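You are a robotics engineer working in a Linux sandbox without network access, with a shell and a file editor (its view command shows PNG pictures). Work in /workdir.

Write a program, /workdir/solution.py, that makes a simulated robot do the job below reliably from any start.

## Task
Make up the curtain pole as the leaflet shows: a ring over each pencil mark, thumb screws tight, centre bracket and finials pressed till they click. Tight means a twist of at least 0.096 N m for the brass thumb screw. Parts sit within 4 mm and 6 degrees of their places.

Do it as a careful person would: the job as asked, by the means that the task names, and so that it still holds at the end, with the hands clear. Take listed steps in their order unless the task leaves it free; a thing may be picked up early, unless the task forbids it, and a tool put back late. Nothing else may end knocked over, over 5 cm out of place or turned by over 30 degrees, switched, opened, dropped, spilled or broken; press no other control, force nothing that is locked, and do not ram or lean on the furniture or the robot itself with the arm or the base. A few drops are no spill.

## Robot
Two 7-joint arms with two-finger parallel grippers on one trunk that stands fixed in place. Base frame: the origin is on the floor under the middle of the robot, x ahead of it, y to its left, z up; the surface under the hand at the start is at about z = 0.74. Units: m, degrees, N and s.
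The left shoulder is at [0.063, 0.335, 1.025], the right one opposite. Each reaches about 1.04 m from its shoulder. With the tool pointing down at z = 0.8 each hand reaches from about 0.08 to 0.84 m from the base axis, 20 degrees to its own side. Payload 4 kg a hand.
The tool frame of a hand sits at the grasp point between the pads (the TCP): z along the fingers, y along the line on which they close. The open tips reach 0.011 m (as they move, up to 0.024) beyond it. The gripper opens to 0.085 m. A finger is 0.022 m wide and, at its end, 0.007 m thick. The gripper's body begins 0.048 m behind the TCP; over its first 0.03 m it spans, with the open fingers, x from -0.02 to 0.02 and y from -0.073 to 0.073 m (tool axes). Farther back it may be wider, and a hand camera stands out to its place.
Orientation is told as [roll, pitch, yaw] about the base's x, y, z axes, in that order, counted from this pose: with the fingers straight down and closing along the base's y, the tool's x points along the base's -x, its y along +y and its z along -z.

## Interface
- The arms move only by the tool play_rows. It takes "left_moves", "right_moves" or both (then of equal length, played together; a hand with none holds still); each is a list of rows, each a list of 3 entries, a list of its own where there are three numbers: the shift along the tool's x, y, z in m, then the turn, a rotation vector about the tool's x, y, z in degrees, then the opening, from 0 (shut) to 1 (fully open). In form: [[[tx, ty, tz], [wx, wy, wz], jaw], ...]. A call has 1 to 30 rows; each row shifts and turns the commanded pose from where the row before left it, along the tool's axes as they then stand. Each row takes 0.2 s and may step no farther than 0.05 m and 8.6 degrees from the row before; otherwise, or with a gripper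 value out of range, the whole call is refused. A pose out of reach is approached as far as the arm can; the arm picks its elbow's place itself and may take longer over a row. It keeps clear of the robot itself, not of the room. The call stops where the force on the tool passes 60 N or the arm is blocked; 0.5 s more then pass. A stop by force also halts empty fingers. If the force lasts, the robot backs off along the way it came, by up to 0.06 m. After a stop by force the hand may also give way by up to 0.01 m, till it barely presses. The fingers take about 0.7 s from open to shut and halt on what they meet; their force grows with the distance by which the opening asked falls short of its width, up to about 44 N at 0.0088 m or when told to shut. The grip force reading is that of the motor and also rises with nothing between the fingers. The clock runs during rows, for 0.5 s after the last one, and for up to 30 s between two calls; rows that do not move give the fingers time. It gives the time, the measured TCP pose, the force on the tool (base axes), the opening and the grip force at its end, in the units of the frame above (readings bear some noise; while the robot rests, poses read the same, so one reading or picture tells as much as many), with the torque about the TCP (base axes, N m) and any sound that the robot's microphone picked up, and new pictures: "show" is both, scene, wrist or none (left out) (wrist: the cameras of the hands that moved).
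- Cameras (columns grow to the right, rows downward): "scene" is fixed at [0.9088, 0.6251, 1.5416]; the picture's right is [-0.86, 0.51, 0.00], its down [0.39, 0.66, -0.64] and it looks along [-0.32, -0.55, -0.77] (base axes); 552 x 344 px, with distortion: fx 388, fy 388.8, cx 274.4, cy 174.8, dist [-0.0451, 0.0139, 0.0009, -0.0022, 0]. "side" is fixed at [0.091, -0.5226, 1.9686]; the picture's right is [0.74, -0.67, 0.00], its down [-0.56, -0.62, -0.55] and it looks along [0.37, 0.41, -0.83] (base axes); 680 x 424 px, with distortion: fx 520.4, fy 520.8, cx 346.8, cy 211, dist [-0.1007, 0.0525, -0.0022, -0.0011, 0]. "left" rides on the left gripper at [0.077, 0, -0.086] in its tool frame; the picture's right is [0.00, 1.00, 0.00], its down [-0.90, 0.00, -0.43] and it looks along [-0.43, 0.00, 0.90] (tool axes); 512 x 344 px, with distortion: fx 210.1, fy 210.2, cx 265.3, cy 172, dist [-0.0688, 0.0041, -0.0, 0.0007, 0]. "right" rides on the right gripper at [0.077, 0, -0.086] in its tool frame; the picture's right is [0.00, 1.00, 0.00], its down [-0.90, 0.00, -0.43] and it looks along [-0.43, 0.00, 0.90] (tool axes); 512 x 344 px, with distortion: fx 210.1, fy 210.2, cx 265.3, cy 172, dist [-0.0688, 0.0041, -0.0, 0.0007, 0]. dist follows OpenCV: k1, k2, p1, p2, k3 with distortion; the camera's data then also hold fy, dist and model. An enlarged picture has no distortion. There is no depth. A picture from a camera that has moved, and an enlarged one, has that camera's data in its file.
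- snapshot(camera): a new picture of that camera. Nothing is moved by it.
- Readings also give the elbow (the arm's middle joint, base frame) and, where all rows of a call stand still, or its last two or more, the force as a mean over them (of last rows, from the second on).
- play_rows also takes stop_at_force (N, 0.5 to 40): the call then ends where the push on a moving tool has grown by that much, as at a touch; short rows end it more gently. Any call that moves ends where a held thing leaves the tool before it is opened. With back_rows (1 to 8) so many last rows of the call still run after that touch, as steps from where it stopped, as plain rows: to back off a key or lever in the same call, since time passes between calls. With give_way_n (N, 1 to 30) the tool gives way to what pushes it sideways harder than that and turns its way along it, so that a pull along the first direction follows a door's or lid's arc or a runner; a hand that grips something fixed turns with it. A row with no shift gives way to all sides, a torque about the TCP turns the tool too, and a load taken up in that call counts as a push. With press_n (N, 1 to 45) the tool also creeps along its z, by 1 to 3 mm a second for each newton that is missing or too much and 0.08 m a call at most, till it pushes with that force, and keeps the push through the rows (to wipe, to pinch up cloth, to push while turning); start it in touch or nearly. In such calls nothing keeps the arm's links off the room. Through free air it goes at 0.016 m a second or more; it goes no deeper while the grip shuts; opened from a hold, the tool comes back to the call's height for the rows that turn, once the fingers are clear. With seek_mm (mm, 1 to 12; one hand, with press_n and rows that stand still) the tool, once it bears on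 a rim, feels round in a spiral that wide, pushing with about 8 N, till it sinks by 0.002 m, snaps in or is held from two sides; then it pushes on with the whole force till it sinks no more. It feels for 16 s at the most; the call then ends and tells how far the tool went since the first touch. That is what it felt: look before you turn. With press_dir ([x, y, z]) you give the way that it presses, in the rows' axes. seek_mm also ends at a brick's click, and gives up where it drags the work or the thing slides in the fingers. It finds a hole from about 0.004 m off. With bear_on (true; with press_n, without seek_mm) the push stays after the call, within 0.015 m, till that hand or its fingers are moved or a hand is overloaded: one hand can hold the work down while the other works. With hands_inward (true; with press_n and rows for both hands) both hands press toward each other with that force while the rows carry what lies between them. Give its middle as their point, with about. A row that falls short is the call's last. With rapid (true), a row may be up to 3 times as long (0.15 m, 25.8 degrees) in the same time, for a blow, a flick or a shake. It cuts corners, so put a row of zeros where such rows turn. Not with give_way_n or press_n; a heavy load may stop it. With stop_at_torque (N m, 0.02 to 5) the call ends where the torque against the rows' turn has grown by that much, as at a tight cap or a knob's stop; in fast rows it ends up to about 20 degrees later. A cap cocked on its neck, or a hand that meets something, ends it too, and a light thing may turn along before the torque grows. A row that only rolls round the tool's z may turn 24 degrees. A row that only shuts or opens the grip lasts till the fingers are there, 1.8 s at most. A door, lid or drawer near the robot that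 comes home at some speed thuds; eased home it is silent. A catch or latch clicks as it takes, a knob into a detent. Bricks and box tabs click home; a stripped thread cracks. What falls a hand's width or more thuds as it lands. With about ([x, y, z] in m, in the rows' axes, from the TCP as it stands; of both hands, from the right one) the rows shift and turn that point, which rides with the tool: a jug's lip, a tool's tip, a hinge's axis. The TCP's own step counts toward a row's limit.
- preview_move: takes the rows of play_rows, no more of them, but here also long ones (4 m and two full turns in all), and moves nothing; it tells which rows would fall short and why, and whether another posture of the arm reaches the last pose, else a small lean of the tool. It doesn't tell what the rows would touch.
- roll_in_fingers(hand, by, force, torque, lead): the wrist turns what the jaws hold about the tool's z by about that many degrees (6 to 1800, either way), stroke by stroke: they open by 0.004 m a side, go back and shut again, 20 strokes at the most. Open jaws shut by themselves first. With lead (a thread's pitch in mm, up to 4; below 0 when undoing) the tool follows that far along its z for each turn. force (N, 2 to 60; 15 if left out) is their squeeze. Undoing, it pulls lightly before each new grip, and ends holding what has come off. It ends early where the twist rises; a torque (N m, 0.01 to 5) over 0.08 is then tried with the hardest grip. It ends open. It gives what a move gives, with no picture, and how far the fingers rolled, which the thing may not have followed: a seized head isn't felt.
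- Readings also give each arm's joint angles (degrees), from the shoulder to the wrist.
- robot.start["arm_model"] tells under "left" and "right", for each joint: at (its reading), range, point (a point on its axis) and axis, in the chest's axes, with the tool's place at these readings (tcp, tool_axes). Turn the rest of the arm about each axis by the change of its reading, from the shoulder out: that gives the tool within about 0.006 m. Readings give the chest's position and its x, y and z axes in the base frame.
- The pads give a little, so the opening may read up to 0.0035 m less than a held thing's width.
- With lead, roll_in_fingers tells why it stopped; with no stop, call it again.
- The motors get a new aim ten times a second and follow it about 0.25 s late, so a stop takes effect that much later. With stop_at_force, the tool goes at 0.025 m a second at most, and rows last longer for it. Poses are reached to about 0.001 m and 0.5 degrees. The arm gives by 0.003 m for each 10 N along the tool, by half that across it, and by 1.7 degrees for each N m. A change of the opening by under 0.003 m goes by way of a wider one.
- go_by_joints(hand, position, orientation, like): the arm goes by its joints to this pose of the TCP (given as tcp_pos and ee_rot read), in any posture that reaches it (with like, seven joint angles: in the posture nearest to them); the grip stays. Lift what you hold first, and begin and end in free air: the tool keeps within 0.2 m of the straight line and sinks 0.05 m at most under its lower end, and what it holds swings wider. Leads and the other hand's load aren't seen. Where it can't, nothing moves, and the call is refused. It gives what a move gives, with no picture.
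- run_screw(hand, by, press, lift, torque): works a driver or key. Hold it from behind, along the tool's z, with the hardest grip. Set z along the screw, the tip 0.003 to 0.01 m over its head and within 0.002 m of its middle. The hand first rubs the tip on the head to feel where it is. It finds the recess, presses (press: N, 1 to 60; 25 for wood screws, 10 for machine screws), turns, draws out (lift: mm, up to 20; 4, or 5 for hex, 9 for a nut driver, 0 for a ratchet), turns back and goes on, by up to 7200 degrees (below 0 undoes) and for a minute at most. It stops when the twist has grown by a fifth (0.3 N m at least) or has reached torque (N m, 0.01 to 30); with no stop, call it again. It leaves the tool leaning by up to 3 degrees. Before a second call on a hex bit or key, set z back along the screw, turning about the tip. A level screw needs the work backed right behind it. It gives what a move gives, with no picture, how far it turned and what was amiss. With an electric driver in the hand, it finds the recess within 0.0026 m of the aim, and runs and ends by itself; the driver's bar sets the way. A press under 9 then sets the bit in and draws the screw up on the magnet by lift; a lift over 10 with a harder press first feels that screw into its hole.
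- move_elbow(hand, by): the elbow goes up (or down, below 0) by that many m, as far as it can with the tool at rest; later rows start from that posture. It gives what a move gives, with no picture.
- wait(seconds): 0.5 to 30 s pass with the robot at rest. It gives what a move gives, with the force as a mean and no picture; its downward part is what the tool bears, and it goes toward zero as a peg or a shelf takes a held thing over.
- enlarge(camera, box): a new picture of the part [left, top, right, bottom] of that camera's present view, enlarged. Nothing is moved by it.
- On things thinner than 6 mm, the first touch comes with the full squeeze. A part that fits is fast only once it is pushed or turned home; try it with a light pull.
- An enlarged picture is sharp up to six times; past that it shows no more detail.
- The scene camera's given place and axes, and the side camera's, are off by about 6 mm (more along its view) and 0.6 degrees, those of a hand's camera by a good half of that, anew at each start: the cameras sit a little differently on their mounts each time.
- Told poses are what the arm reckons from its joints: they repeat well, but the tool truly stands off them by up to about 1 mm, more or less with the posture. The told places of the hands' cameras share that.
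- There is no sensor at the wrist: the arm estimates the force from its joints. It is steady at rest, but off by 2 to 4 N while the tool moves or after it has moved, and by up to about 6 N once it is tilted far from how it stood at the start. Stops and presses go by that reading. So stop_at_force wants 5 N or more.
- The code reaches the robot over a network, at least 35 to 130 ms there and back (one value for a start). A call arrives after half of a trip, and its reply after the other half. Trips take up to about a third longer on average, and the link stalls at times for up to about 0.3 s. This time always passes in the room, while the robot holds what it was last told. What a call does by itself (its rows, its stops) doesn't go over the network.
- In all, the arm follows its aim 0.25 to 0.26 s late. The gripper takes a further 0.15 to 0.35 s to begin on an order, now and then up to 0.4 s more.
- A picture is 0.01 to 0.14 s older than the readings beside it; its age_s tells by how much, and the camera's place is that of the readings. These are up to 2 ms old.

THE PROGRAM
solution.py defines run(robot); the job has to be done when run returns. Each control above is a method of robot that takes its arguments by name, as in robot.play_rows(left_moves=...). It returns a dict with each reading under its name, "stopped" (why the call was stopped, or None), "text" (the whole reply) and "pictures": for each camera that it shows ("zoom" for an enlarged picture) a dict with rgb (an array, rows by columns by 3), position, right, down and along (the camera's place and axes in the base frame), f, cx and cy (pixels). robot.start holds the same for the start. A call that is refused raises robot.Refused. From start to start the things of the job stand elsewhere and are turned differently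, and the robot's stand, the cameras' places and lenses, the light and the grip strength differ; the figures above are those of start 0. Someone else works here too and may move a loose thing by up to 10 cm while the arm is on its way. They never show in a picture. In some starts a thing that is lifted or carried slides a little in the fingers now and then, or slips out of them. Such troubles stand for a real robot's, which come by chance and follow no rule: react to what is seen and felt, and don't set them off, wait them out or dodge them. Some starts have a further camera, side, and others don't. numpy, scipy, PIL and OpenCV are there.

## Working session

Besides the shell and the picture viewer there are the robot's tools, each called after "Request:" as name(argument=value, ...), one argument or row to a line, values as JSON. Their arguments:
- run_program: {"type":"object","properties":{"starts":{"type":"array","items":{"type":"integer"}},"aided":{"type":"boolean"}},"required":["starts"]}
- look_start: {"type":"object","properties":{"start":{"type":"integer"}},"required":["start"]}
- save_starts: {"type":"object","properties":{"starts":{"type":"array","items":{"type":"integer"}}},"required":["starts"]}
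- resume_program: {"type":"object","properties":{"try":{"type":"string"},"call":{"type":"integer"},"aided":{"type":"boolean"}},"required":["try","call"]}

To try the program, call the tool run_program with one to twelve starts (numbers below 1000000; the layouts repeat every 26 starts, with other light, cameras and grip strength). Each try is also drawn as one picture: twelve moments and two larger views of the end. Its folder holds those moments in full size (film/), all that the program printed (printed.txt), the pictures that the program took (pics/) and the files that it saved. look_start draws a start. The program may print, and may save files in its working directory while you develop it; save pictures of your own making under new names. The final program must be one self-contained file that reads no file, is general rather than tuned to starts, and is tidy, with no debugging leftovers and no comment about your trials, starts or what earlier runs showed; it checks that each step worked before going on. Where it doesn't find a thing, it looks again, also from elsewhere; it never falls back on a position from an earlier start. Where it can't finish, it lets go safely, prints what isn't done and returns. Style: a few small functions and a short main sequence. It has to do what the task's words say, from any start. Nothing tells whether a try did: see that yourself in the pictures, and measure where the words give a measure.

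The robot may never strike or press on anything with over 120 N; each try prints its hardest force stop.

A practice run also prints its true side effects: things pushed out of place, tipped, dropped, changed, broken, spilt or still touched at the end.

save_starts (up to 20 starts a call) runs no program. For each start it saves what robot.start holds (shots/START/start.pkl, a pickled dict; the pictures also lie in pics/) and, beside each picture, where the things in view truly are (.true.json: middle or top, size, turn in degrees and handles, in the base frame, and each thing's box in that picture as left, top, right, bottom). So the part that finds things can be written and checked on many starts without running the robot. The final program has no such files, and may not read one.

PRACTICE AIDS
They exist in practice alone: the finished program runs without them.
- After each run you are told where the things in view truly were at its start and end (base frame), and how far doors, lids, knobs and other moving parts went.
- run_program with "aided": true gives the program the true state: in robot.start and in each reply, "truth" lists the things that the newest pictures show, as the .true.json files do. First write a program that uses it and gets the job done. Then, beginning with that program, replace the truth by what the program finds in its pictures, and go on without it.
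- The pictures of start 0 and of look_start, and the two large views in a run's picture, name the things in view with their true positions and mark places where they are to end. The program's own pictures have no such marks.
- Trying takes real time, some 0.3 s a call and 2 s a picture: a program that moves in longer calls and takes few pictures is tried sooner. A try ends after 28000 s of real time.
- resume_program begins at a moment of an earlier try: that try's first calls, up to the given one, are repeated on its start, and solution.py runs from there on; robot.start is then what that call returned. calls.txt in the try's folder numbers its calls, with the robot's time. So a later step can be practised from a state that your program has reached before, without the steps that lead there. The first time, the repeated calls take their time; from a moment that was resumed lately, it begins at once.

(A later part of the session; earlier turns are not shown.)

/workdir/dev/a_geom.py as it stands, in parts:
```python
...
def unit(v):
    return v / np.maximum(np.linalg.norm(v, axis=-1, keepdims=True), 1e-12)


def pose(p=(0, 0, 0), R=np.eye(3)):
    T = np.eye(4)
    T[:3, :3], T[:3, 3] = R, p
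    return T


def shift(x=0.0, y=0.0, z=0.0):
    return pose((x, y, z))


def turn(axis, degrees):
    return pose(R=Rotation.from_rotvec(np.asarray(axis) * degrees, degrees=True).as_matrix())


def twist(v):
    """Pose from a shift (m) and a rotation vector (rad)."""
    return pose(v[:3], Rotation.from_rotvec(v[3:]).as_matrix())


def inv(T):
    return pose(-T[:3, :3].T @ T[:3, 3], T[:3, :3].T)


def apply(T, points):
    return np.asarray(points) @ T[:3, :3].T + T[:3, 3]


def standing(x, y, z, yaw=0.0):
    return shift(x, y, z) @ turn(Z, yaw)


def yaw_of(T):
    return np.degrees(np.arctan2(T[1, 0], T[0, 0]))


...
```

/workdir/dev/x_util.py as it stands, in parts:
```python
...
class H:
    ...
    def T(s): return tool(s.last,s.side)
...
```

View /workdir/pics/m.png

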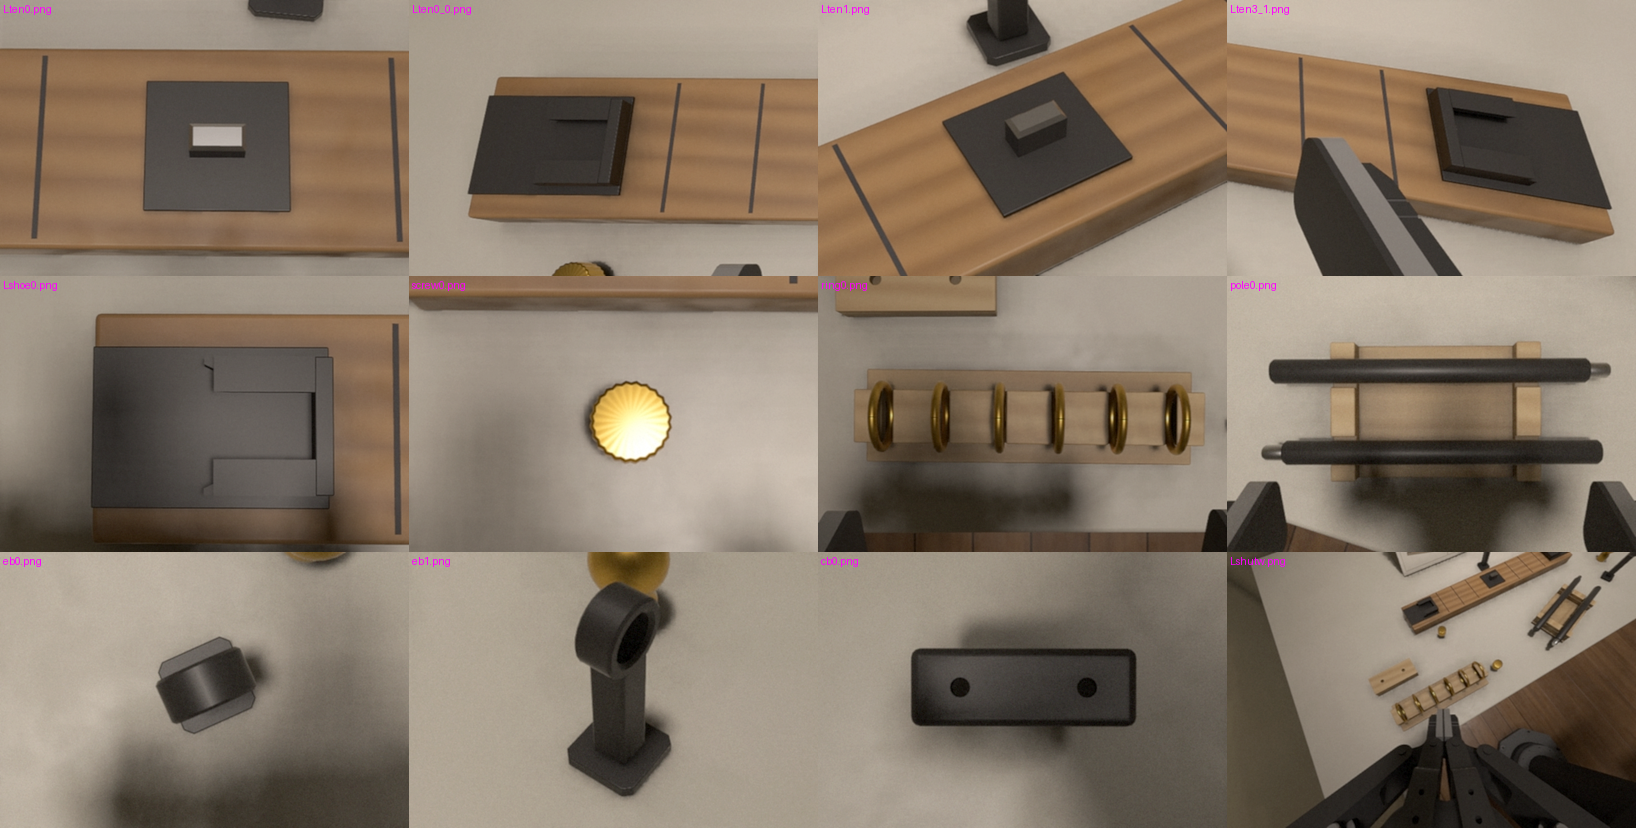

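```bash
cd /workdir/dev; cat > /tmp/meas.py <<'EOF'
import pickle,numpy as np,cv2
def load(f): return pickle.load(open(f,'rb'))
def ortho(p,T,xs,ys,z):
    P=np.stack(np.broadcast_arrays(xs[:,None],ys[None,:],z),-1)@T[:3,:3].T+T[:3,3]-p['position']
    c=P@np.array([p['right'],p['down'],p['along']]).T
    return cv2.remap(p['rgb'],(p['cx']+p['f']*c[...,0]/c[...,2]).astype('f4'),(p['cy']+p['f']*c[...,1]/c[...,2]).astype('f4'),cv2.INTER_LINEAR)
# pixel convention: compare three zooms of one pose
a,b,c=[load(f'/workdir/runs/009_start0/L{n}.pkl') for n in ('wide','mid','narrow')]
for p in (a,b,c): print(p['f'],p['cx'],p['cy'],p['rgb'].shape)
def warp(src,dst):
    s=src['f']/dst['f']; M=np.array([[s,0,src['cx']-s*dst['cx']],[0,s,src['cy']-s*dst['cy']]])
    return cv2.warpAffine(src['rgb'],M,dst['rgb'].shape[1::-1],flags=cv2.INTER_CUBIC|cv2.WARP_INVERSE_MAP)
for src,dst in ((a,b),(b,c),(a,c)):
    w=cv2.cvtColor(warp(src,dst),cv2.COLOR_RGB2GRAY).astype('f4'); d=cv2.GaussianBlur(cv2.cvtColor(dst['rgb'],cv2.COLOR_RGB2GRAY).astype('f4'),(0,0),dst['f']/src['f']*0.6)
    M=np.eye(2,3,dtype='f4'); _,M=cv2.findTransformECC(d,w,M,cv2.MOTION_AFFINE,(3,100,1e-6))
    print('ratio',dst['f']/src['f'],'shift at centre',M@[256,172,1]-[256,172],M[:,:2].ravel())
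p=load('/workdir/runs/009_start0/Lten0.pkl'); print(p['rgb'][170:176,175:188,0]); print(p['rgb'][94:108,250:256,0].T)
EOF
python3 /tmp/meas.py
```

```text
170.7 267.0 172.7 (346, 512, 3)
452.6 257.0 161.4 (346, 512, 3)
1188.6 257.9 127.1 (346, 512, 3)
ratio 2.6514352665495022 shift at centre [-0.32210654 -0.11678076] [ 1.0016102e+00 -3.7191113e-04 -5.9241656e-04  1.0013808e+00]
ratio 2.626159964648696 shift at centre [0.18245962 0.81661865] [1.0014845e+00 4.2084218e-03 1.0167418e-04 1.0040510e+00]
ratio 6.963093145869947 shift at centre [-0.38587062  2.60070649] [0.9979093  0.00756809 0.00105849 1.0270522 ]
[[119 118 116 115 114 109  84  57  57  62  59  60  59]
 [118 116 115 112 110 105  83  56  57  60  59  59  59]
 [118 115 113 111 109 103  79  54  56  60  60  59  60]
 [116 115 112 111 110 104  78  55  59  58  59  61  60]
 [114 115 114 112 111 101  74  54  57  58  60  59  59]
 [114 115 116 114 112 101  73  52  58  60  60  59  59]]
[[128 126 125 125 125 124 119  95  62  55  56  55  56  55]
 [127 127 125 124 124 123 120  95  63  54  56  56  55  55]
 [126 127 127 125 124 123 119  96  63  52  56  56  55  57]
 [126 126 126 127 126 123 119  94  60  50  54  55  54  57]
 [128 127 126 126 125 123 120  94  61  51  55  54  54  54]
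 [127 127 126 127 125 123 120  96  63  54  55  54  55  55]]
```

```bash
cd /workdir/dev; cat > c_shape.py <<'EOF'
# ---------------------------------------------------------------- shapes
# A solid is a cloud of points that stands for its convex hull.

def box(centre, size, round_off=0.0):
    """Box, given in mm."""
    corners = np.array(list(itertools.product((-0.5, 0.5), repeat=3))) * (np.array(size) - 2 * round_off)
    if round_off:
        corners = (corners[:, None] + ball((0, 0, 0), round_off, 150) * 1000).reshape(-1, 3)
    return (corners + centre) / 1000


def ball(centre, radius, count=1500):
    k = np.arange(count) + 0.5
    z, a = 1 - 2 * k / count, k * np.pi * (3 - np.sqrt(5))
    return (np.c_[np.sqrt(1 - z * z) * np.cos(a), np.sqrt(1 - z * z) * np.sin(a), z] * radius + centre) / 1000


def lathe(centre, axis, *profile):
    """Solid of revolution about a coordinate axis, from (place along the axis, radius) pairs in mm."""
    a = np.linspace(0, 2 * np.pi, 64, endpoint=False)[:, None]
    rim = np.cos(a) * np.roll(axis, 1) + np.sin(a) * np.roll(axis, 2)
    return (np.vstack([at * axis + radius * rim for at, radius in profile]) + centre) / 1000


def bar(start, end, radius, width):
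    """A flat link of the gripper: round-ended in the y-z plane, of this width along x (metres)."""
    a = np.linspace(0, 2 * np.pi, 8, endpoint=False)
    rim = np.c_[np.cos(a), np.sin(a)] * radius
    flat = np.vstack([start + rim, end + rim])
    return np.vstack([np.c_[np.full(len(flat), x), flat] for x in (-width / 2, width / 2)])


def tip_reach(gap):
    """How far the finger tips reach beyond the TCP at this opening."""
    return np.sqrt(0.0575 ** 2 - (gap / 2 - 0.0055) ** 2) - 0.033


def finger_links(gap):
    """(start, end, radius, width) of the links of the finger on the +y side."""
    y, tip = gap / 2, tip_reach(gap)
    knuckle = np.array([y + 0.0257, tip - 0.051])
    swing = 0.8 * (1 - gap / 0.085)
    crank = np.array([0.0306 + 0.0317 * np.cos(swing - 0.12), -0.0835 + 0.0317 * np.sin(swing - 0.12)])
    return [(np.array([y + 0.0037, tip - 0.0035]), np.array([y + 0.0037, tip - 0.034]), 0.0037, 0.022),
            (np.array([y + 0.009, tip - 0.013]), np.array([y + 0.009, tip - 0.043]), 0.005, 0.018),
            (np.array([y + 0.008, tip - 0.044]), knuckle, 0.007, 0.028),
            (np.array([y + 0.008, tip - 0.045]), np.array([0.0132, -0.0775]), 0.007, 0.039),
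            (knuckle, crank, 0.007, 0.028),
            (crank, np.array([0.0306, -0.0835]), 0.008, 0.028)]


def hand_solids(gap):
    links = [bar(*link) for link in finger_links(gap)]
    pad = box((0, 500 * gap + 3.5, 1000 * tip_reach(gap) - 18.75), (22, 7, 37.5))
    fingers = [pad] + links[1:]
    return fingers + [s * (1, -1, 1) for s in fingers] + [box((0, 0, -100), (62, 80, 72))]


def hand_balls(gap):
    """The gripper, its camera and the wrist as balls (x, y, z, radius) in the tool frame."""
    balls = [(x, gap / 2 + 0.0035, tip_reach(gap), 0.0) for x in (-0.011, 0.011)]
    for start, end, radius, width in finger_links(gap):
        along = np.linspace(start, end, int(np.linalg.norm(end - start) / (1.6 * radius)) + 2)
        across = np.linspace(radius - width / 2, width / 2 - radius, max(2, int(width / (1.7 * radius))))
        balls += [(x, y, z, radius) for x in across for y, z in along]
    balls += [(x, -y, z, r) for x, y, z, r in balls]
    balls += [(x, y, -0.082, 0.02) for x in (-0.012, 0.012) for y in (-0.02, 0.02)]
    balls += [(0, 0, z, 0.046) for z in np.arange(-0.115, -0.32, -0.03)]
    balls += [(0.083, y, -0.098, 0.024) for y in (-0.008, 0.008)] + [(0.05, 0, -0.115, 0.02)]
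    balls += [(0.056, y, -0.17, 0.026) for y in (-0.025, 0.025)]
    return np.array(balls)


EOF
cat > d_see.py <<'EOF'
# ---------------------------------------------------------------- fitting outlines to pictures

DARK, WARM = np.array([1.0, 0, 0]), np.array([-1.0, 0, 1.0])   # how log colour changes on leaving a part


class Picture:
    """An undistorted picture of a hand camera, with the hand's own outline as a blind region."""

    def __init__(self, data, arm):
        self.rgb = data["rgb"].astype(np.float32)
        self.f, self.centre = data["f"], np.array([data["cx"], data["cy"]])
        self.size = np.array(self.rgb.shape[1::-1])
        axes = Rotation.from_matrix(np.column_stack([data["right"], data["down"], data["along"]])).as_matrix()
        self.tool = pose(data["position"], axes) @ inv(CAMERA_AS_TOLD)
        self.arm = arm
        self.blind = np.zeros(self.rgb.shape[:2], np.uint8)
        self.cover(hand_solids(arm.gap), self.tool, 0.001)

    @property
    def view(self):
        """Takes base coordinates to the camera's."""
        return inv(self.tool @ self.arm.camera)

    def pixels(self, seen):
        return self.centre + self.f * seen[..., :2] / np.maximum(seen[..., 2:], 0.005)

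    def paint(self, solids, T, margin=0.0, onto=None):
        mask = np.zeros_like(self.blind) if onto is None else onto
        for solid in solids:
            seen = apply(self.view @ T, solid)
            if seen[:, 2].max() > 0.01:
                hull = cv2.convexHull(np.clip(self.pixels(seen), -20000, 20000).astype(np.float32))
                hull = np.round(hull * 8).astype(np.int32)
                cv2.fillConvexPoly(mask, hull, 1, shift=3)
                grow = int(2 * margin * self.f / max(seen[:, 2].mean(), 0.05))
                if grow:
                    cv2.polylines(mask, [hull], True, 1, grow, shift=3)
        return mask

    def cover(self, solids, T, margin):
        self.paint(solids, T, margin, self.blind)

    def inside(self, uv, border=2):
        return ((uv > border) & (uv < self.size - 1 - border)).all(-1)

    def under(self, mask, uv):
        u, v = np.moveaxis(np.clip(np.round(uv), 0, self.size - 1).astype(int), -1, 0)
        return mask[v, u] > 0

    def colours(self, uv, image=None):
        uv = uv.astype(np.float32)
        return cv2.remap(self.rgb if image is None else image, uv[..., 0], uv[..., 1], cv2.INTER_LINEAR,
                         borderMode=cv2.BORDER_REPLICATE)


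def hull_outline(picture, solid, M, spacing):
    """Points of a solid on its outline in the picture, and the outward normals there; M takes it to the camera."""
    uv = picture.pixels(apply(M, solid))
    ring = cv2.convexHull(uv.astype(np.float32), returnPoints=False)[:, 0]
    ring = np.append(ring, ring[0])
    steps = np.diff(uv[ring], axis=0)
    run = np.r_[0, np.cumsum(np.linalg.norm(steps, axis=1))]
    at = np.arange(spacing / 2, run[-1], max(spacing, run[-1] / 1500))
    edge = np.searchsorted(run, at) - 1
    share = ((at - run[edge]) / np.diff(run)[edge])[:, None]
    return (1 - share) * solid[ring[edge]] + share * solid[ring[edge + 1]], unit(steps[edge, ::-1] * (1, -1))


def outline(picture, layers, T, spacing=4.0):
    """The visible outline of a model at T: model points, their normals in the picture, and colour cues."""
    M = picture.view @ T
    found = [(np.zeros((0, 3)), np.zeros((0, 2)), np.zeros((0, 3)))]
    for cue, solids, hiders in layers:
        mask = picture.paint(solids + hiders, T) | picture.blind
        for solid in solids:
            if apply(M, solid)[:, 2].min() < 0.02 or cue is None:
                continue
            points, normals = hull_outline(picture, solid, M, spacing)
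            uv = picture.pixels(apply(M, points))
            keep = picture.inside(uv, 4) & ~picture.under(mask, uv + 2.5 * normals)
            keep &= ~picture.under(picture.blind, uv - 2 * normals)
            found.append((points[keep], normals[keep], np.tile(cue, (keep.sum(), 1))))
    return [np.vstack(column) for column in zip(*found)]


def find_edges(picture, uv, normals, cues, reach):
    """Offset along each normal of the best edge within reach (pixels), and whether it is a clear one."""
    steps = np.arange(-np.ceil(reach) - 4, np.ceil(reach) + 4.1, 0.5)
    line = uv[:, None] + steps[None, :, None] * normals[:, None]
    sideways = normals[:, None, ::-1] * (1, -1)
    profile = sum(picture.colours(line + k * sideways) for k in (-1.2, 0, 1.2)) / 3
    level = np.einsum("nsc,nc->ns", np.log(profile + 10), cues)
    rise = ndimage.gaussian_filter1d(level, 1.0, axis=1)
    rise = rise[:, 11:-5] - rise[:, 5:-11]
    best = 8 + (np.minimum(rise, 0.5 + 0.2 * rise) * np.exp(-0.5 * (steps[8:-8] / reach) ** 2)).argmax(1)
    rows = np.arange(len(uv))[:, None]
    window = profile[rows, best[:, None] + np.arange(-6, 7)]
    within, beyond = window[:, :3].mean(1), window[:, -3:].mean(1)
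    change = beyond - within
    share = np.einsum("nsc,nc->ns", window[:, 2:-2] - within[:, None], change)
    share = np.clip(share / (np.sum(change ** 2, axis=1, keepdims=True) + 1e-6), 0, 1)
    offset = steps[best] + 2.25 - 0.5 * share.sum(1)
    return offset, rise[rows[:, 0], best - 8] > 0.12


def match(picture, layers, T, reach):
    """Pairs of model points and the edge points seen for them within reach (metres), and how many were sought."""
    points, normals, cues = outline(picture, layers, T)
    if not len(points):
        return points, normals, np.zeros((0, 2)), 0
    seen = apply(picture.view @ T, points)
    uv = picture.pixels(seen)
    offset, clear = find_edges(picture, uv, normals, cues, max(2.0, reach * picture.f / np.median(seen[:, 2])))
    return points[clear], normals[clear], (uv + offset[:, None] * normals)[clear], len(points)


def misfits(picture, M, points, normals, edges):
    """Distances of the edges from the outline, in metres at the thing."""
    seen = apply(M, points)
    return np.sum((picture.pixels(seen) - edges) * normals, axis=1) * seen[:, 2] / picture.f


def solve(residuals, x, spread, noise):
    """Robust Gauss-Newton steps on x, which is held to zero as firmly as its spread says."""
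    for _ in range(4):
        r = residuals(x)
        J = np.column_stack([(residuals(x + 1e-5 * e) - r) / 1e-5 for e in np.eye(len(x))])
        w = 0.1 / (noise * (1 + (r / noise) ** 2)) ** 2
        x = x - np.linalg.solve(J.T * w @ J + np.diag(spread ** -2.0), J.T * w @ r + x / spread ** 2)
    return x


def fit(pictures, layers, T, spread, reach=0.005):
    """Move a model from T until its outline lies on the edges; spread (3 x mm, 3 x degrees, in the model's frame)
    says how free each way is. Gives the pose, the share of the outline that agrees, and its number of points."""
    spread = np.maximum(np.r_[np.array(spread[:3]) / 1000, np.radians(spread[3:])], 1e-7)
    x = np.zeros(6)
    for reach in [r for r in (0.02, 0.012, 0.007, 0.004, 0.002) if r < reach] + [0.001, 0.001]:
        pairs = [match(p, layers, T @ twist(x), reach) for p in pictures]
        views = [p.view @ T for p in pictures]

        def residuals(x):
            return np.concatenate([misfits(p, V @ twist(x), *m[:3]) for p, V, m in zip(pictures, views, pairs)])

        grain = min(np.linalg.norm(V[:3, 3]) / p.f for p, V in zip(pictures, views))
        x = solve(residuals, x, spread, max(0.4 * reach, 0.7 * grain))
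    sought = sum(m[3] for m in pairs)
    return T @ twist(x), np.sum(np.abs(residuals(x)) < max(0.0007, 1.2 * grain)) / max(sought, 1), sought


EOF
cat > y_off.py <<'EOF'
import pickle,sys,types
np.set_printoptions(precision=4,suppress=True,linewidth=170)
CAMERA_AS_TOLD=shift(0.077,0,-0.086)@pose(R=np.array([[0,1,0],[-0.9033,0,-0.429],[-0.429,0,0.9033]]).T)
CAMERA_AS_TOLD[:3,:3]=Rotation.from_matrix(CAMERA_AS_TOLD[:3,:3]).as_matrix()
def fake(): return types.SimpleNamespace(camera=CAMERA_AS_TOLD.copy(),gap=0.085)
def load(f,arm):
    d=pickle.load(open(f,'rb')); arm.gap=d.get('gap',0.085); p=Picture(d,arm); p.name=f.split('/')[-1]; p.d=d; return p
def draw(p,items,scale=2,blind=True,gamma=0.7):
    im=cv2.resize((255*(p.rgb/255)**gamma).astype('u1'),None,fx=scale,fy=scale,interpolation=cv2.INTER_CUBIC)
    if blind:
        cs,_=cv2.findContours(p.blind,cv2.RETR_LIST,cv2.CHAIN_APPROX_NONE); cv2.drawContours(im,[c*scale for c in cs],-1,(0,128,255),1)
    for layers,T in items:
        pts,n,c=outline(p,layers,T)
        for u in p.pixels(apply(p.view@T,pts)): cv2.circle(im,tuple(np.round(((u+0.5)*scale-0.5)*16).astype(int)),12,(0,255,0),-1,cv2.LINE_AA,4)
    cv2.putText(im,getattr(p,'name',''),(4,14),0,0.5,(255,0,255),1)
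    return im
def sheet(ims,cols=2,out='/workdir/pics/m.png'):
    h=max(i.shape[0] for i in ims);w=max(i.shape[1] for i in ims)
    M=np.zeros((h*((len(ims)+cols-1)//cols),w*cols,3),'u1')
    for k,i in enumerate(ims): M[k//cols*h:k//cols*h+i.shape[0],k%cols*w:k%cols*w+i.shape[1]]=i
    cv2.imwrite(out,M[...,::-1])
EOF
cat > /tmp/t1.py <<'EOF'
import glob
from scipy.optimize import least_squares
# told camera in tool frame
for f in sorted(glob.glob('/workdir/runs/009_start0/[LR]ten?.pkl'))[:0]: pass
Ms=[]
for f in glob.glob('/workdir/runs/009_start*/*.pkl'):
    d=pickle.load(open(f,'rb')); M=inv(d['T'])@pose(d['position'],np.column_stack([d['right'],d['down'],d['along']])); Ms.append(M)
print(np.mean(Ms,0),np.std(Ms,0)[:3])
a=fake()
ims=[draw(load('/workdir/runs/009_start0/'+n+'.pkl',a),[]) for n in ('Lshutw','Lopenw')]
sheet(ims)
EOF
cat a_geom.py c_shape.py d_see.py y_off.py /tmp/t1.py > /tmp/r.py; python3 /tmp/r.py
```

```text
[[-0.001  -0.9024 -0.4309  0.0765]
 [ 1.     -0.0008 -0.0007  0.0002]
 [ 0.0003 -0.4308  0.9024 -0.0859]
 [ 0.      0.      0.      1.    ]] [[0.0007 0.0004 0.0008 0.0004]
 [0.     0.0008 0.001  0.0006]
 [0.0011 0.0008 0.0004 0.0004]]
```

View /workdir/pics/m.png

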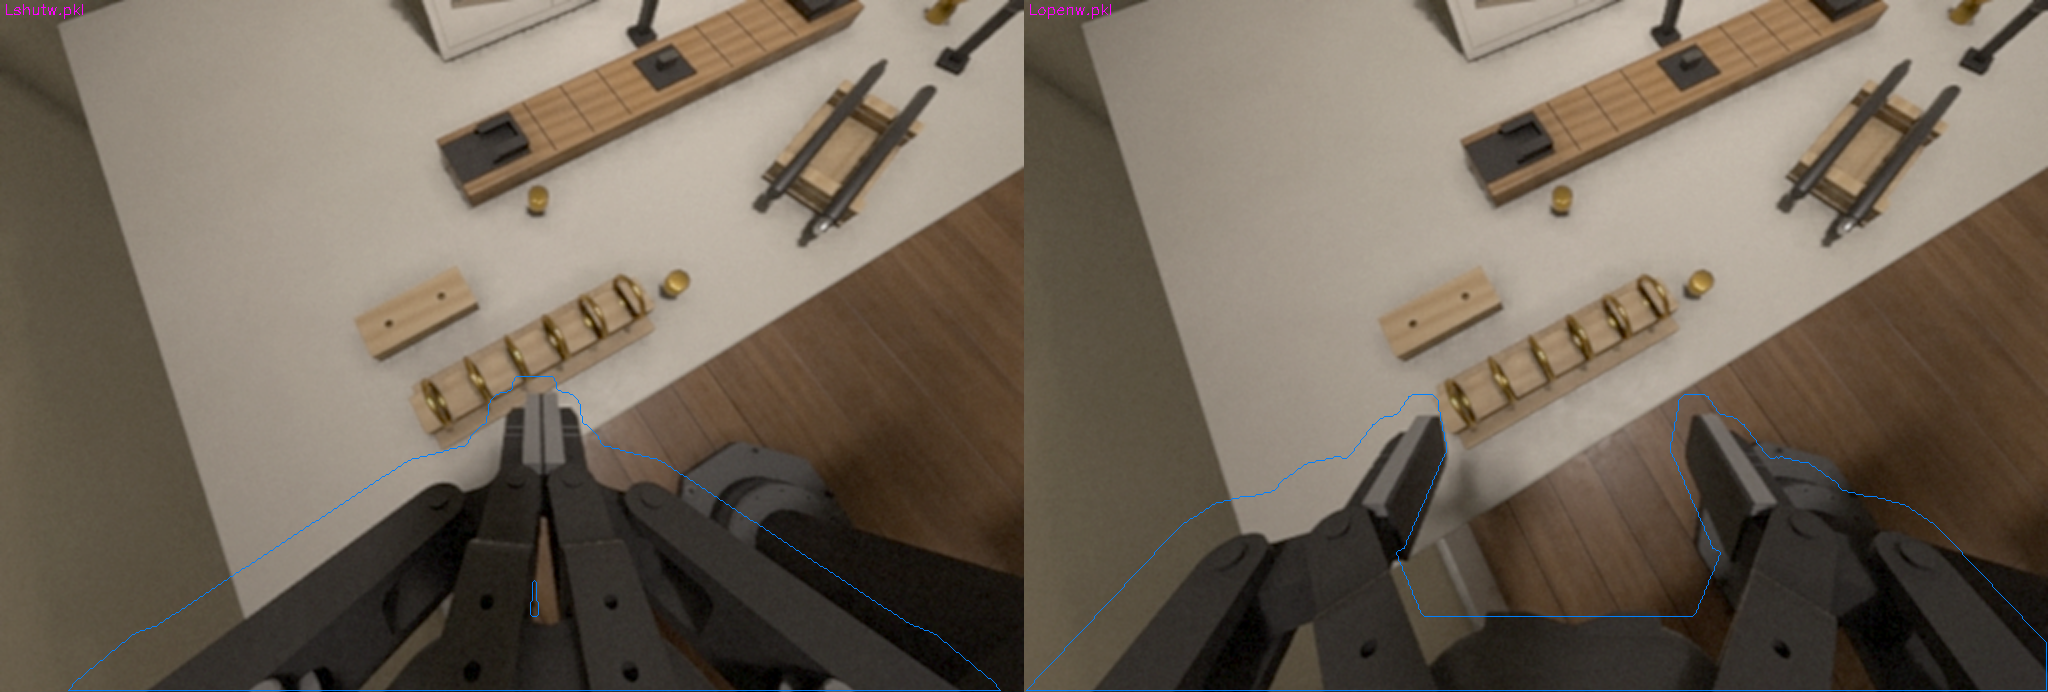

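```bash
cd /workdir/dev; cat > y_shape.py <<'EOF'
from scipy.optimize import least_squares
def hull_dist(p,solid,M,pts):
    seen=apply(M,solid); uv=p.pixels(seen)
    ring=cv2.convexHull(uv.astype('f4'),returnPoints=False)[:,0]; a=uv[ring]; st=np.roll(a,-1,0)-a
    ok=np.linalg.norm(st,axis=1)>1e-3
    n=unit(st[ok,::-1]*(1,-1)); d=(pts@n.T-np.sum(a[ok]*n,1)).max(1)
    return d*seen[:,2].mean()/p.f*1000
def shapefit(pics,model,par,free,T0,arms=(),perpic=0.0,reaches=(0.006,0.003,0.0015,0.001),pose_spread=(5,5,1,0.01,0.01,3)):
    par=dict(par); base=[a.camera.copy() for a in arms]
    nf=len(free); na=6*len(arms); npp=6*len(pics) if perpic else 0
    x=np.r_[[par[k] for k in free],np.zeros(6+na+npp)]; x0=x.copy()
    sc=np.r_[[1e-3]*3,[np.pi/180]*3]
    sig=np.r_[[5.]*nf,pose_spread,[3,3,3,.35,.35,.35]*len(arms),([perpic]*3+[perpic*0.15]*3)*(npp//6)]
    def unpack(x):
        par.update(zip(free,x[:nf]))
        for i,a in enumerate(arms): a.camera=base[i]@twist(x[nf+6+6*i:nf+12+6*i]*sc)
        T=T0@twist(x[nf:nf+6]*sc)
        Ts=[T@twist(x[nf+6+na+6*i:nf+12+na+6*i]*sc) if perpic else T for i in range(len(pics))]
        return model(**par),T,Ts
    for reach in reaches:
        layers,T,Ts=unpack(x); data=[]
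        for pi,p in enumerate(pics):
            for li,(cue,solids,hid) in enumerate(layers):
                for si,s in enumerate(solids):
                    P,n,e,_=match(p,[(cue,[s],[o for o in solids if o is not s]+hid)],Ts[pi],reach)
                    if len(e): data.append((pi,li,si,e[::2]))
        def res(x):
            layers,T,Ts=unpack(x)
            r=np.concatenate([hull_dist(pics[pi],layers[li][1][si],pics[pi].view@Ts[pi],e) for pi,li,si,e in data])
            k=max(reach*300,0.25)
            return np.r_[np.sign(r)*np.sqrt(np.log1p((r/k)**2))*0.7,(x-x0)/sig]
        for it in range(4):
            r=res(x); J=np.column_stack([(res(x+1e-3*e)-r)/1e-3 for e in np.eye(len(x))]); x=x-np.linalg.lstsq(J,r,rcond=None)[0]*0.8
    layers,T,Ts=unpack(x)
    r=np.concatenate([hull_dist(pics[pi],layers[li][1][si],pics[pi].view@Ts[pi],e) for pi,li,si,e in data])
    print({k:round(float(par[k]),2) for k in free},'\n pose',T[:3,3],round(yaw_of(T),2),'mount',x[nf+6:nf+6+na].round(2),'med|r|',np.median(np.abs(r)).round(3),len(r))
    if perpic: print(x[nf+6+na:].reshape(-1,6).std(0))
    return layers,T,Ts
EOF
cat > /tmp/t2.py <<'EOF'
import glob
CAMERA_AS_TOLD=shift(0.0766,0,-0.0859)@turn(Y,-25.5)@turn(Z,90)
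def batten(top=20,pw=50,pl=50,pt=1.5,sw=52,s0=172,s1=250,m1=68,m2=110,m3=152,m4=68,m5=110,m6=152,mw=1.6,ml=68,bw=75,bl=500,rw=46,r0=170,r1=176,rh=9):
    plates=[box((0,0,top+pt/2),(pw,pl,pt))]+[box((0,s*(s0+s1)/2,top+pt/2),(sw,s1-s0,pt)) for s in (1,-1)]
    stops=[box((0,s*(r0+r1)/2,top+pt+rh/2),(rw,r1-r0,rh)) for s in (1,-1)]
    rails=[box((0,s*190,top+pt+rh/2),(rw,40,rh)) for s in (1,-1)]
    marks=[box((0,y,top+0.1),(ml,mw,0.2)) for y in (m1,m2,m3,-m4,-m5,-m6)]
    return [(DARK,plates+marks+stops,rails),(WARM,[box((0,0,top/2),(bw,bl,top),1.5)],plates+rails+stops)]
import inspect
par={k:v.default for k,v in inspect.signature(batten).parameters.items()}
for run,T0 in (('009_start0',standing(0.783,0.087,0.74,-1)),('009_start21',standing(0.808,0.001,0.74,2))):
    L,R=fake(),fake(); L.camera=CAMERA_AS_TOLD.copy(); R.camera=CAMERA_AS_TOLD.copy()
    pics=[load(f,L if '/L' in f else R) for f in sorted(glob.glob(f'/workdir/runs/{run}/[LR]ten*.pkl'))]
    layers,T,Ts=shapefit(pics,batten,par,[k for k in par if k not in ('bl',)],T0,(L,R),reaches=(0.008,0.005,0.003,0.0015),pose_spread=(5,5,0.01,0.01,0.01,3))
    pickle.dump((L.camera,R.camera,T),open(f'/workdir/dev/cal_{run}.pkl','wb'))
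    if run.endswith('t0'): sheet([draw(pics[i],[(layers,T)],1) for i in (0,1,2,3,4,6,15,18,21)],3)
EOF
cat a_geom.py c_shape.py d_see.py y_off.py y_shape.py /tmp/t2.py > /tmp/r.py; time python3 /tmp/r.py
```

```text
{'top': 22.03, 'pw': 47.84, 'pl': 51.96, 'pt': 1.88, 'sw': 51.68, 's0': 174.03, 's1': 249.37, 'm1': 63.92, 'm2': 107.97, 'm3': 151.94, 'm4': 63.97, 'm5': 107.79, 'm6': 151.74, 'mw': 1.96, 'ml': 73.64, 'bw': 74.7, 'rw': 49.95, 'r0': 172.93, 'r1': 172.95, 'rh': 5.11} 
 pose [0.782  0.0876 0.74  ] -0.66 mount [-1.69 -2.92  1.91  0.   -0.31  0.19  0.7   1.32 -4.22  0.14 -0.39  0.08] med|r| 0.151 7262
{'top': 21.79, 'pw': 47.8, 'pl': 51.94, 'pt': 1.94, 'sw': 51.78, 's0': 174.25, 's1': 249.58, 'm1': 63.77, 'm2': 107.83, 'm3': 151.93, 'm4': 64.18, 'm5': 107.99, 'm6': 152.02, 'mw': 1.9, 'ml': 73.5, 'bw': 74.74, 'rw': 46.45, 'r0': 175.19, 'r1': 177.03, 'rh': 6.78} 
 pose [0.8076 0.0021 0.74  ] 2.05 mount [-4.64  1.5   7.52  0.04 -0.15 -0.11  1.48 -4.26 -4.9   0.05  0.13  0.27] med|r| 0.22 7400
real	0m15.415s
user	0m18.706s
sys	0m0.247s
```

View /workdir/pics/m.png

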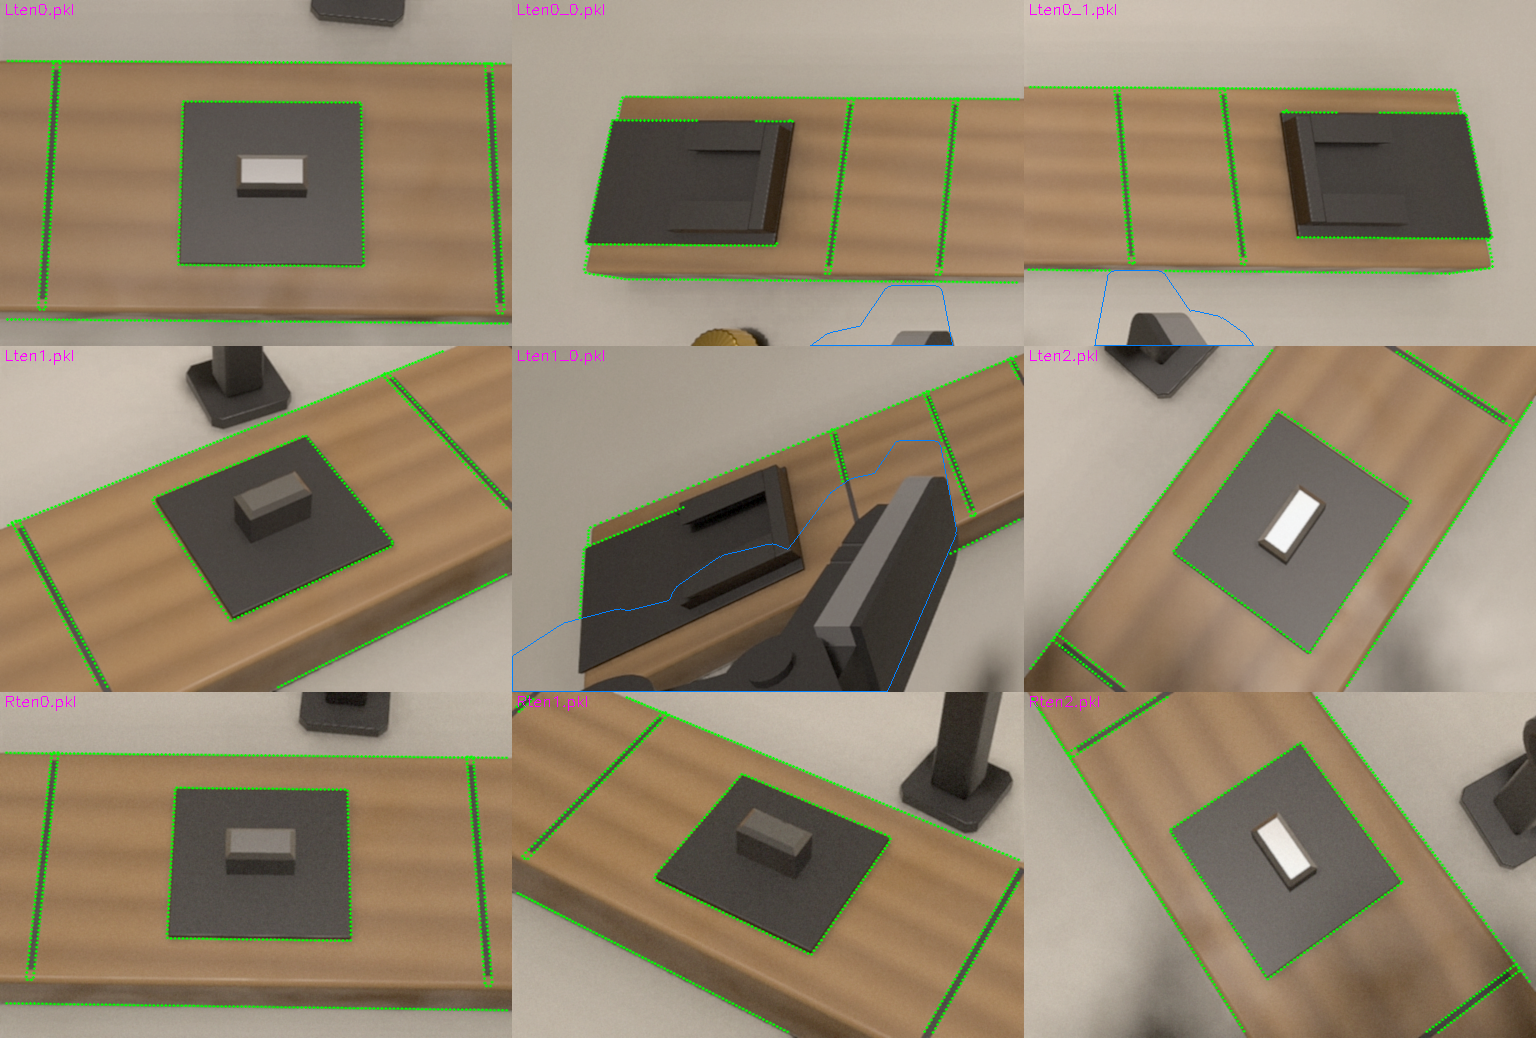

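```bash
cd /workdir/dev; cat > /tmp/t3.py <<'EOF'
import glob,inspect
CAMERA_AS_TOLD=shift(0.0766,0,-0.0859)@turn(Y,-25.5)@turn(Z,90)
L,R=fake(),fake(); L.camera,R.camera,Bt=pickle.load(open('/workdir/dev/cal_009_start0.pkl','rb'))
def P(names,arm): return [load(f'/workdir/runs/{"006" if n.endswith("_zoom") else "009"}_start0/{n}.pkl',arm) for n in names.split()]
ims=[]
def do(model,pics,T0,fixed=(),**k):
    par={k:v.default for k,v in inspect.signature(model).parameters.items()}
    print(model.__name__,end=' ')
    layers,T,Ts=shapefit(pics,model,par,[k for k in par if k not in fixed],T0,perpic=0.5,**k)
    ims.extend(draw(p,[(layers,t)],1,False) for p,t in zip(pics,Ts))
def centre(bl=72,bw=26,z0=56,z1=82,r=2,pw=13,pl=13,fw=24,fl=34,fh=16,hy=21,hr=3):
    return [(DARK,[box((0,0,(z0+z1)/2),(bw,bl,z1-z0),r),box((0,0,35),(pw,pl,60),0.5),box((0,0,fh/2),(fw,fl,fh),1)],[]),
      (DARK,[lathe((0,s*hy,z1),Z,(0,hr)) for s in (1,-1)],[])]
do(centre,P('cb_top_zoom cb_side_zoom cb_end_zoom cb0 cb1',R),standing(0.661,-0.435,0.74,-133+90),pose_spread=(3,3,.01,.01,.01,2))
def end(zc=66.5,ro=12.5,t=13,pw=13,pl=13,fw=30,fl=30,fh=4,ch=3,ri=8.7):
    foot=np.vstack([box((0,0,fh/2),(fw,fl-2*ch,fh)),box((0,0,fh/2),(fw-2*ch,fl,fh))])
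    return [(DARK,[lathe((0,0,zc),Y,(-t/2,ro-.6),(-t/2+.6,ro),(t/2-.6,ro),(t/2,ro-.6)),box((0,0,30),(pw,pl,56),0.5),foot],[])]
do(end,P('eb_a_zoom eb_b_zoom eb0 eb1',R),standing(0.644,-0.224,0.74,24+90),pose_spread=(3,3,.01,.01,.01,2))
def finial(zc=33,r=16.5,cr=12,c1=13):
    return [(WARM,[ball((0,0,zc),r),lathe((0,0,0),Z,(0,cr-1),(1,cr),(c1,cr),(c1+4,cr-4))],[])]
do(finial,P('fin0 eb_a_zoom eb_b_zoom',R),standing(0.704,-0.262,0.74),pose_spread=(3,3,.01,.01,.01,.01))
def screw(z0=9,z1=22,r=10,sr=3):
    return [(WARM,[lathe((0,0,0),Z,(z0,r),(z1-.5,r),(z1,r-.5)),lathe((0,0,0),Z,(0,sr),(10,sr))],[])]
do(screw,P('screw0 screw_zoom',L),standing(0.716,0.28,0.74),pose_spread=(3,3,.01,.01,.01,.01))
def pole(r=8,ln=204,sr=5,sl=12,z=24,d=52,o=0):
    one=lambda x,s,y:[lathe((x,y,z),Y,(-s*108,r-1),(-s*107,r),(s*(ln-109),r),(s*(ln-108),r-1)),lathe((x,y,z),Y,(0,sr),(s*(ln+sl-109),sr),(s*(ln+sl-108),sr-1))]
    return [(DARK,one(-d/2,1,o)+one(d/2,-1,-o),[])]
do(pole,P('pole0 pole1 poles_zoom',R),standing(0.6115,-0.0165,0.74,18),pose_spread=(3,3,.01,.01,.01,2))
sheet([cv2.resize(i,None,fx=.8,fy=.8,interpolation=cv2.INTER_AREA) for i in ims],4)
EOF
cat a_geom.py c_shape.py d_see.py y_off.py y_shape.py /tmp/t3.py > /tmp/r.py; time python3 /tmp/r.py
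```

```text
centre {'bl': 71.67, 'bw': 24.85, 'z0': 53.26, 'z1': 81.66, 'r': 3.31, 'pw': 14.09, 'pl': 13.57, 'fw': 25.09, 'fl': 35.5, 'fh': 17.65, 'hy': 19.96, 'hr': 3.1} 
 pose [ 0.6605 -0.4344  0.74  ] -43.18 mount [] med|r| 0.037 556
[0.5058 0.6042 0.5397 0.0072 0.0232 0.0065]
end {'zc': 65.67, 'ro': 13.68, 't': 13.72, 'pw': 13.52, 'pl': 13.53, 'fw': 29.92, 'fl': 30.09, 'fh': 4.02, 'ch': 3.01, 'ri': 8.7} 
 pose [ 0.6434 -0.2233  0.74  ] 114.05 mount [] med|r| 0.067 318
[0.5358 0.5478 0.384  0.0074 0.0118 0.0032]
finial {'zc': 33.45, 'r': 16.07, 'cr': 12.02, 'c1': 11.13} 
 pose [ 0.7018 -0.2617  0.74  ] -0.0 mount [] med|r| 0.065 145
[0.4965 0.8247 0.6914 0.0047 0.005  0.0001]
screw {'z0': 9.61, 'z1': 21.7, 'r': 9.98, 'sr': 2.93} 
 pose [0.7154 0.2804 0.74  ] -0.0 mount [] med|r| 0.095 105
[0.1605 0.2218 0.2772 0.0013 0.0016 0.0004]
pole {'r': 7.43, 'ln': 200.35, 'sr': 4.26, 'sl': 13.53, 'z': 25.5, 'd': 51.9, 'o': 4.1} 
 pose [ 0.6106 -0.0163  0.74  ] 18.05 mount [] med|r| 0.216 648
[0.8161 0.3045 0.3494 0.0039 0.0058 0.009 ]
real	0m5.002s
user	0m8.231s
sys	0m0.077s
```

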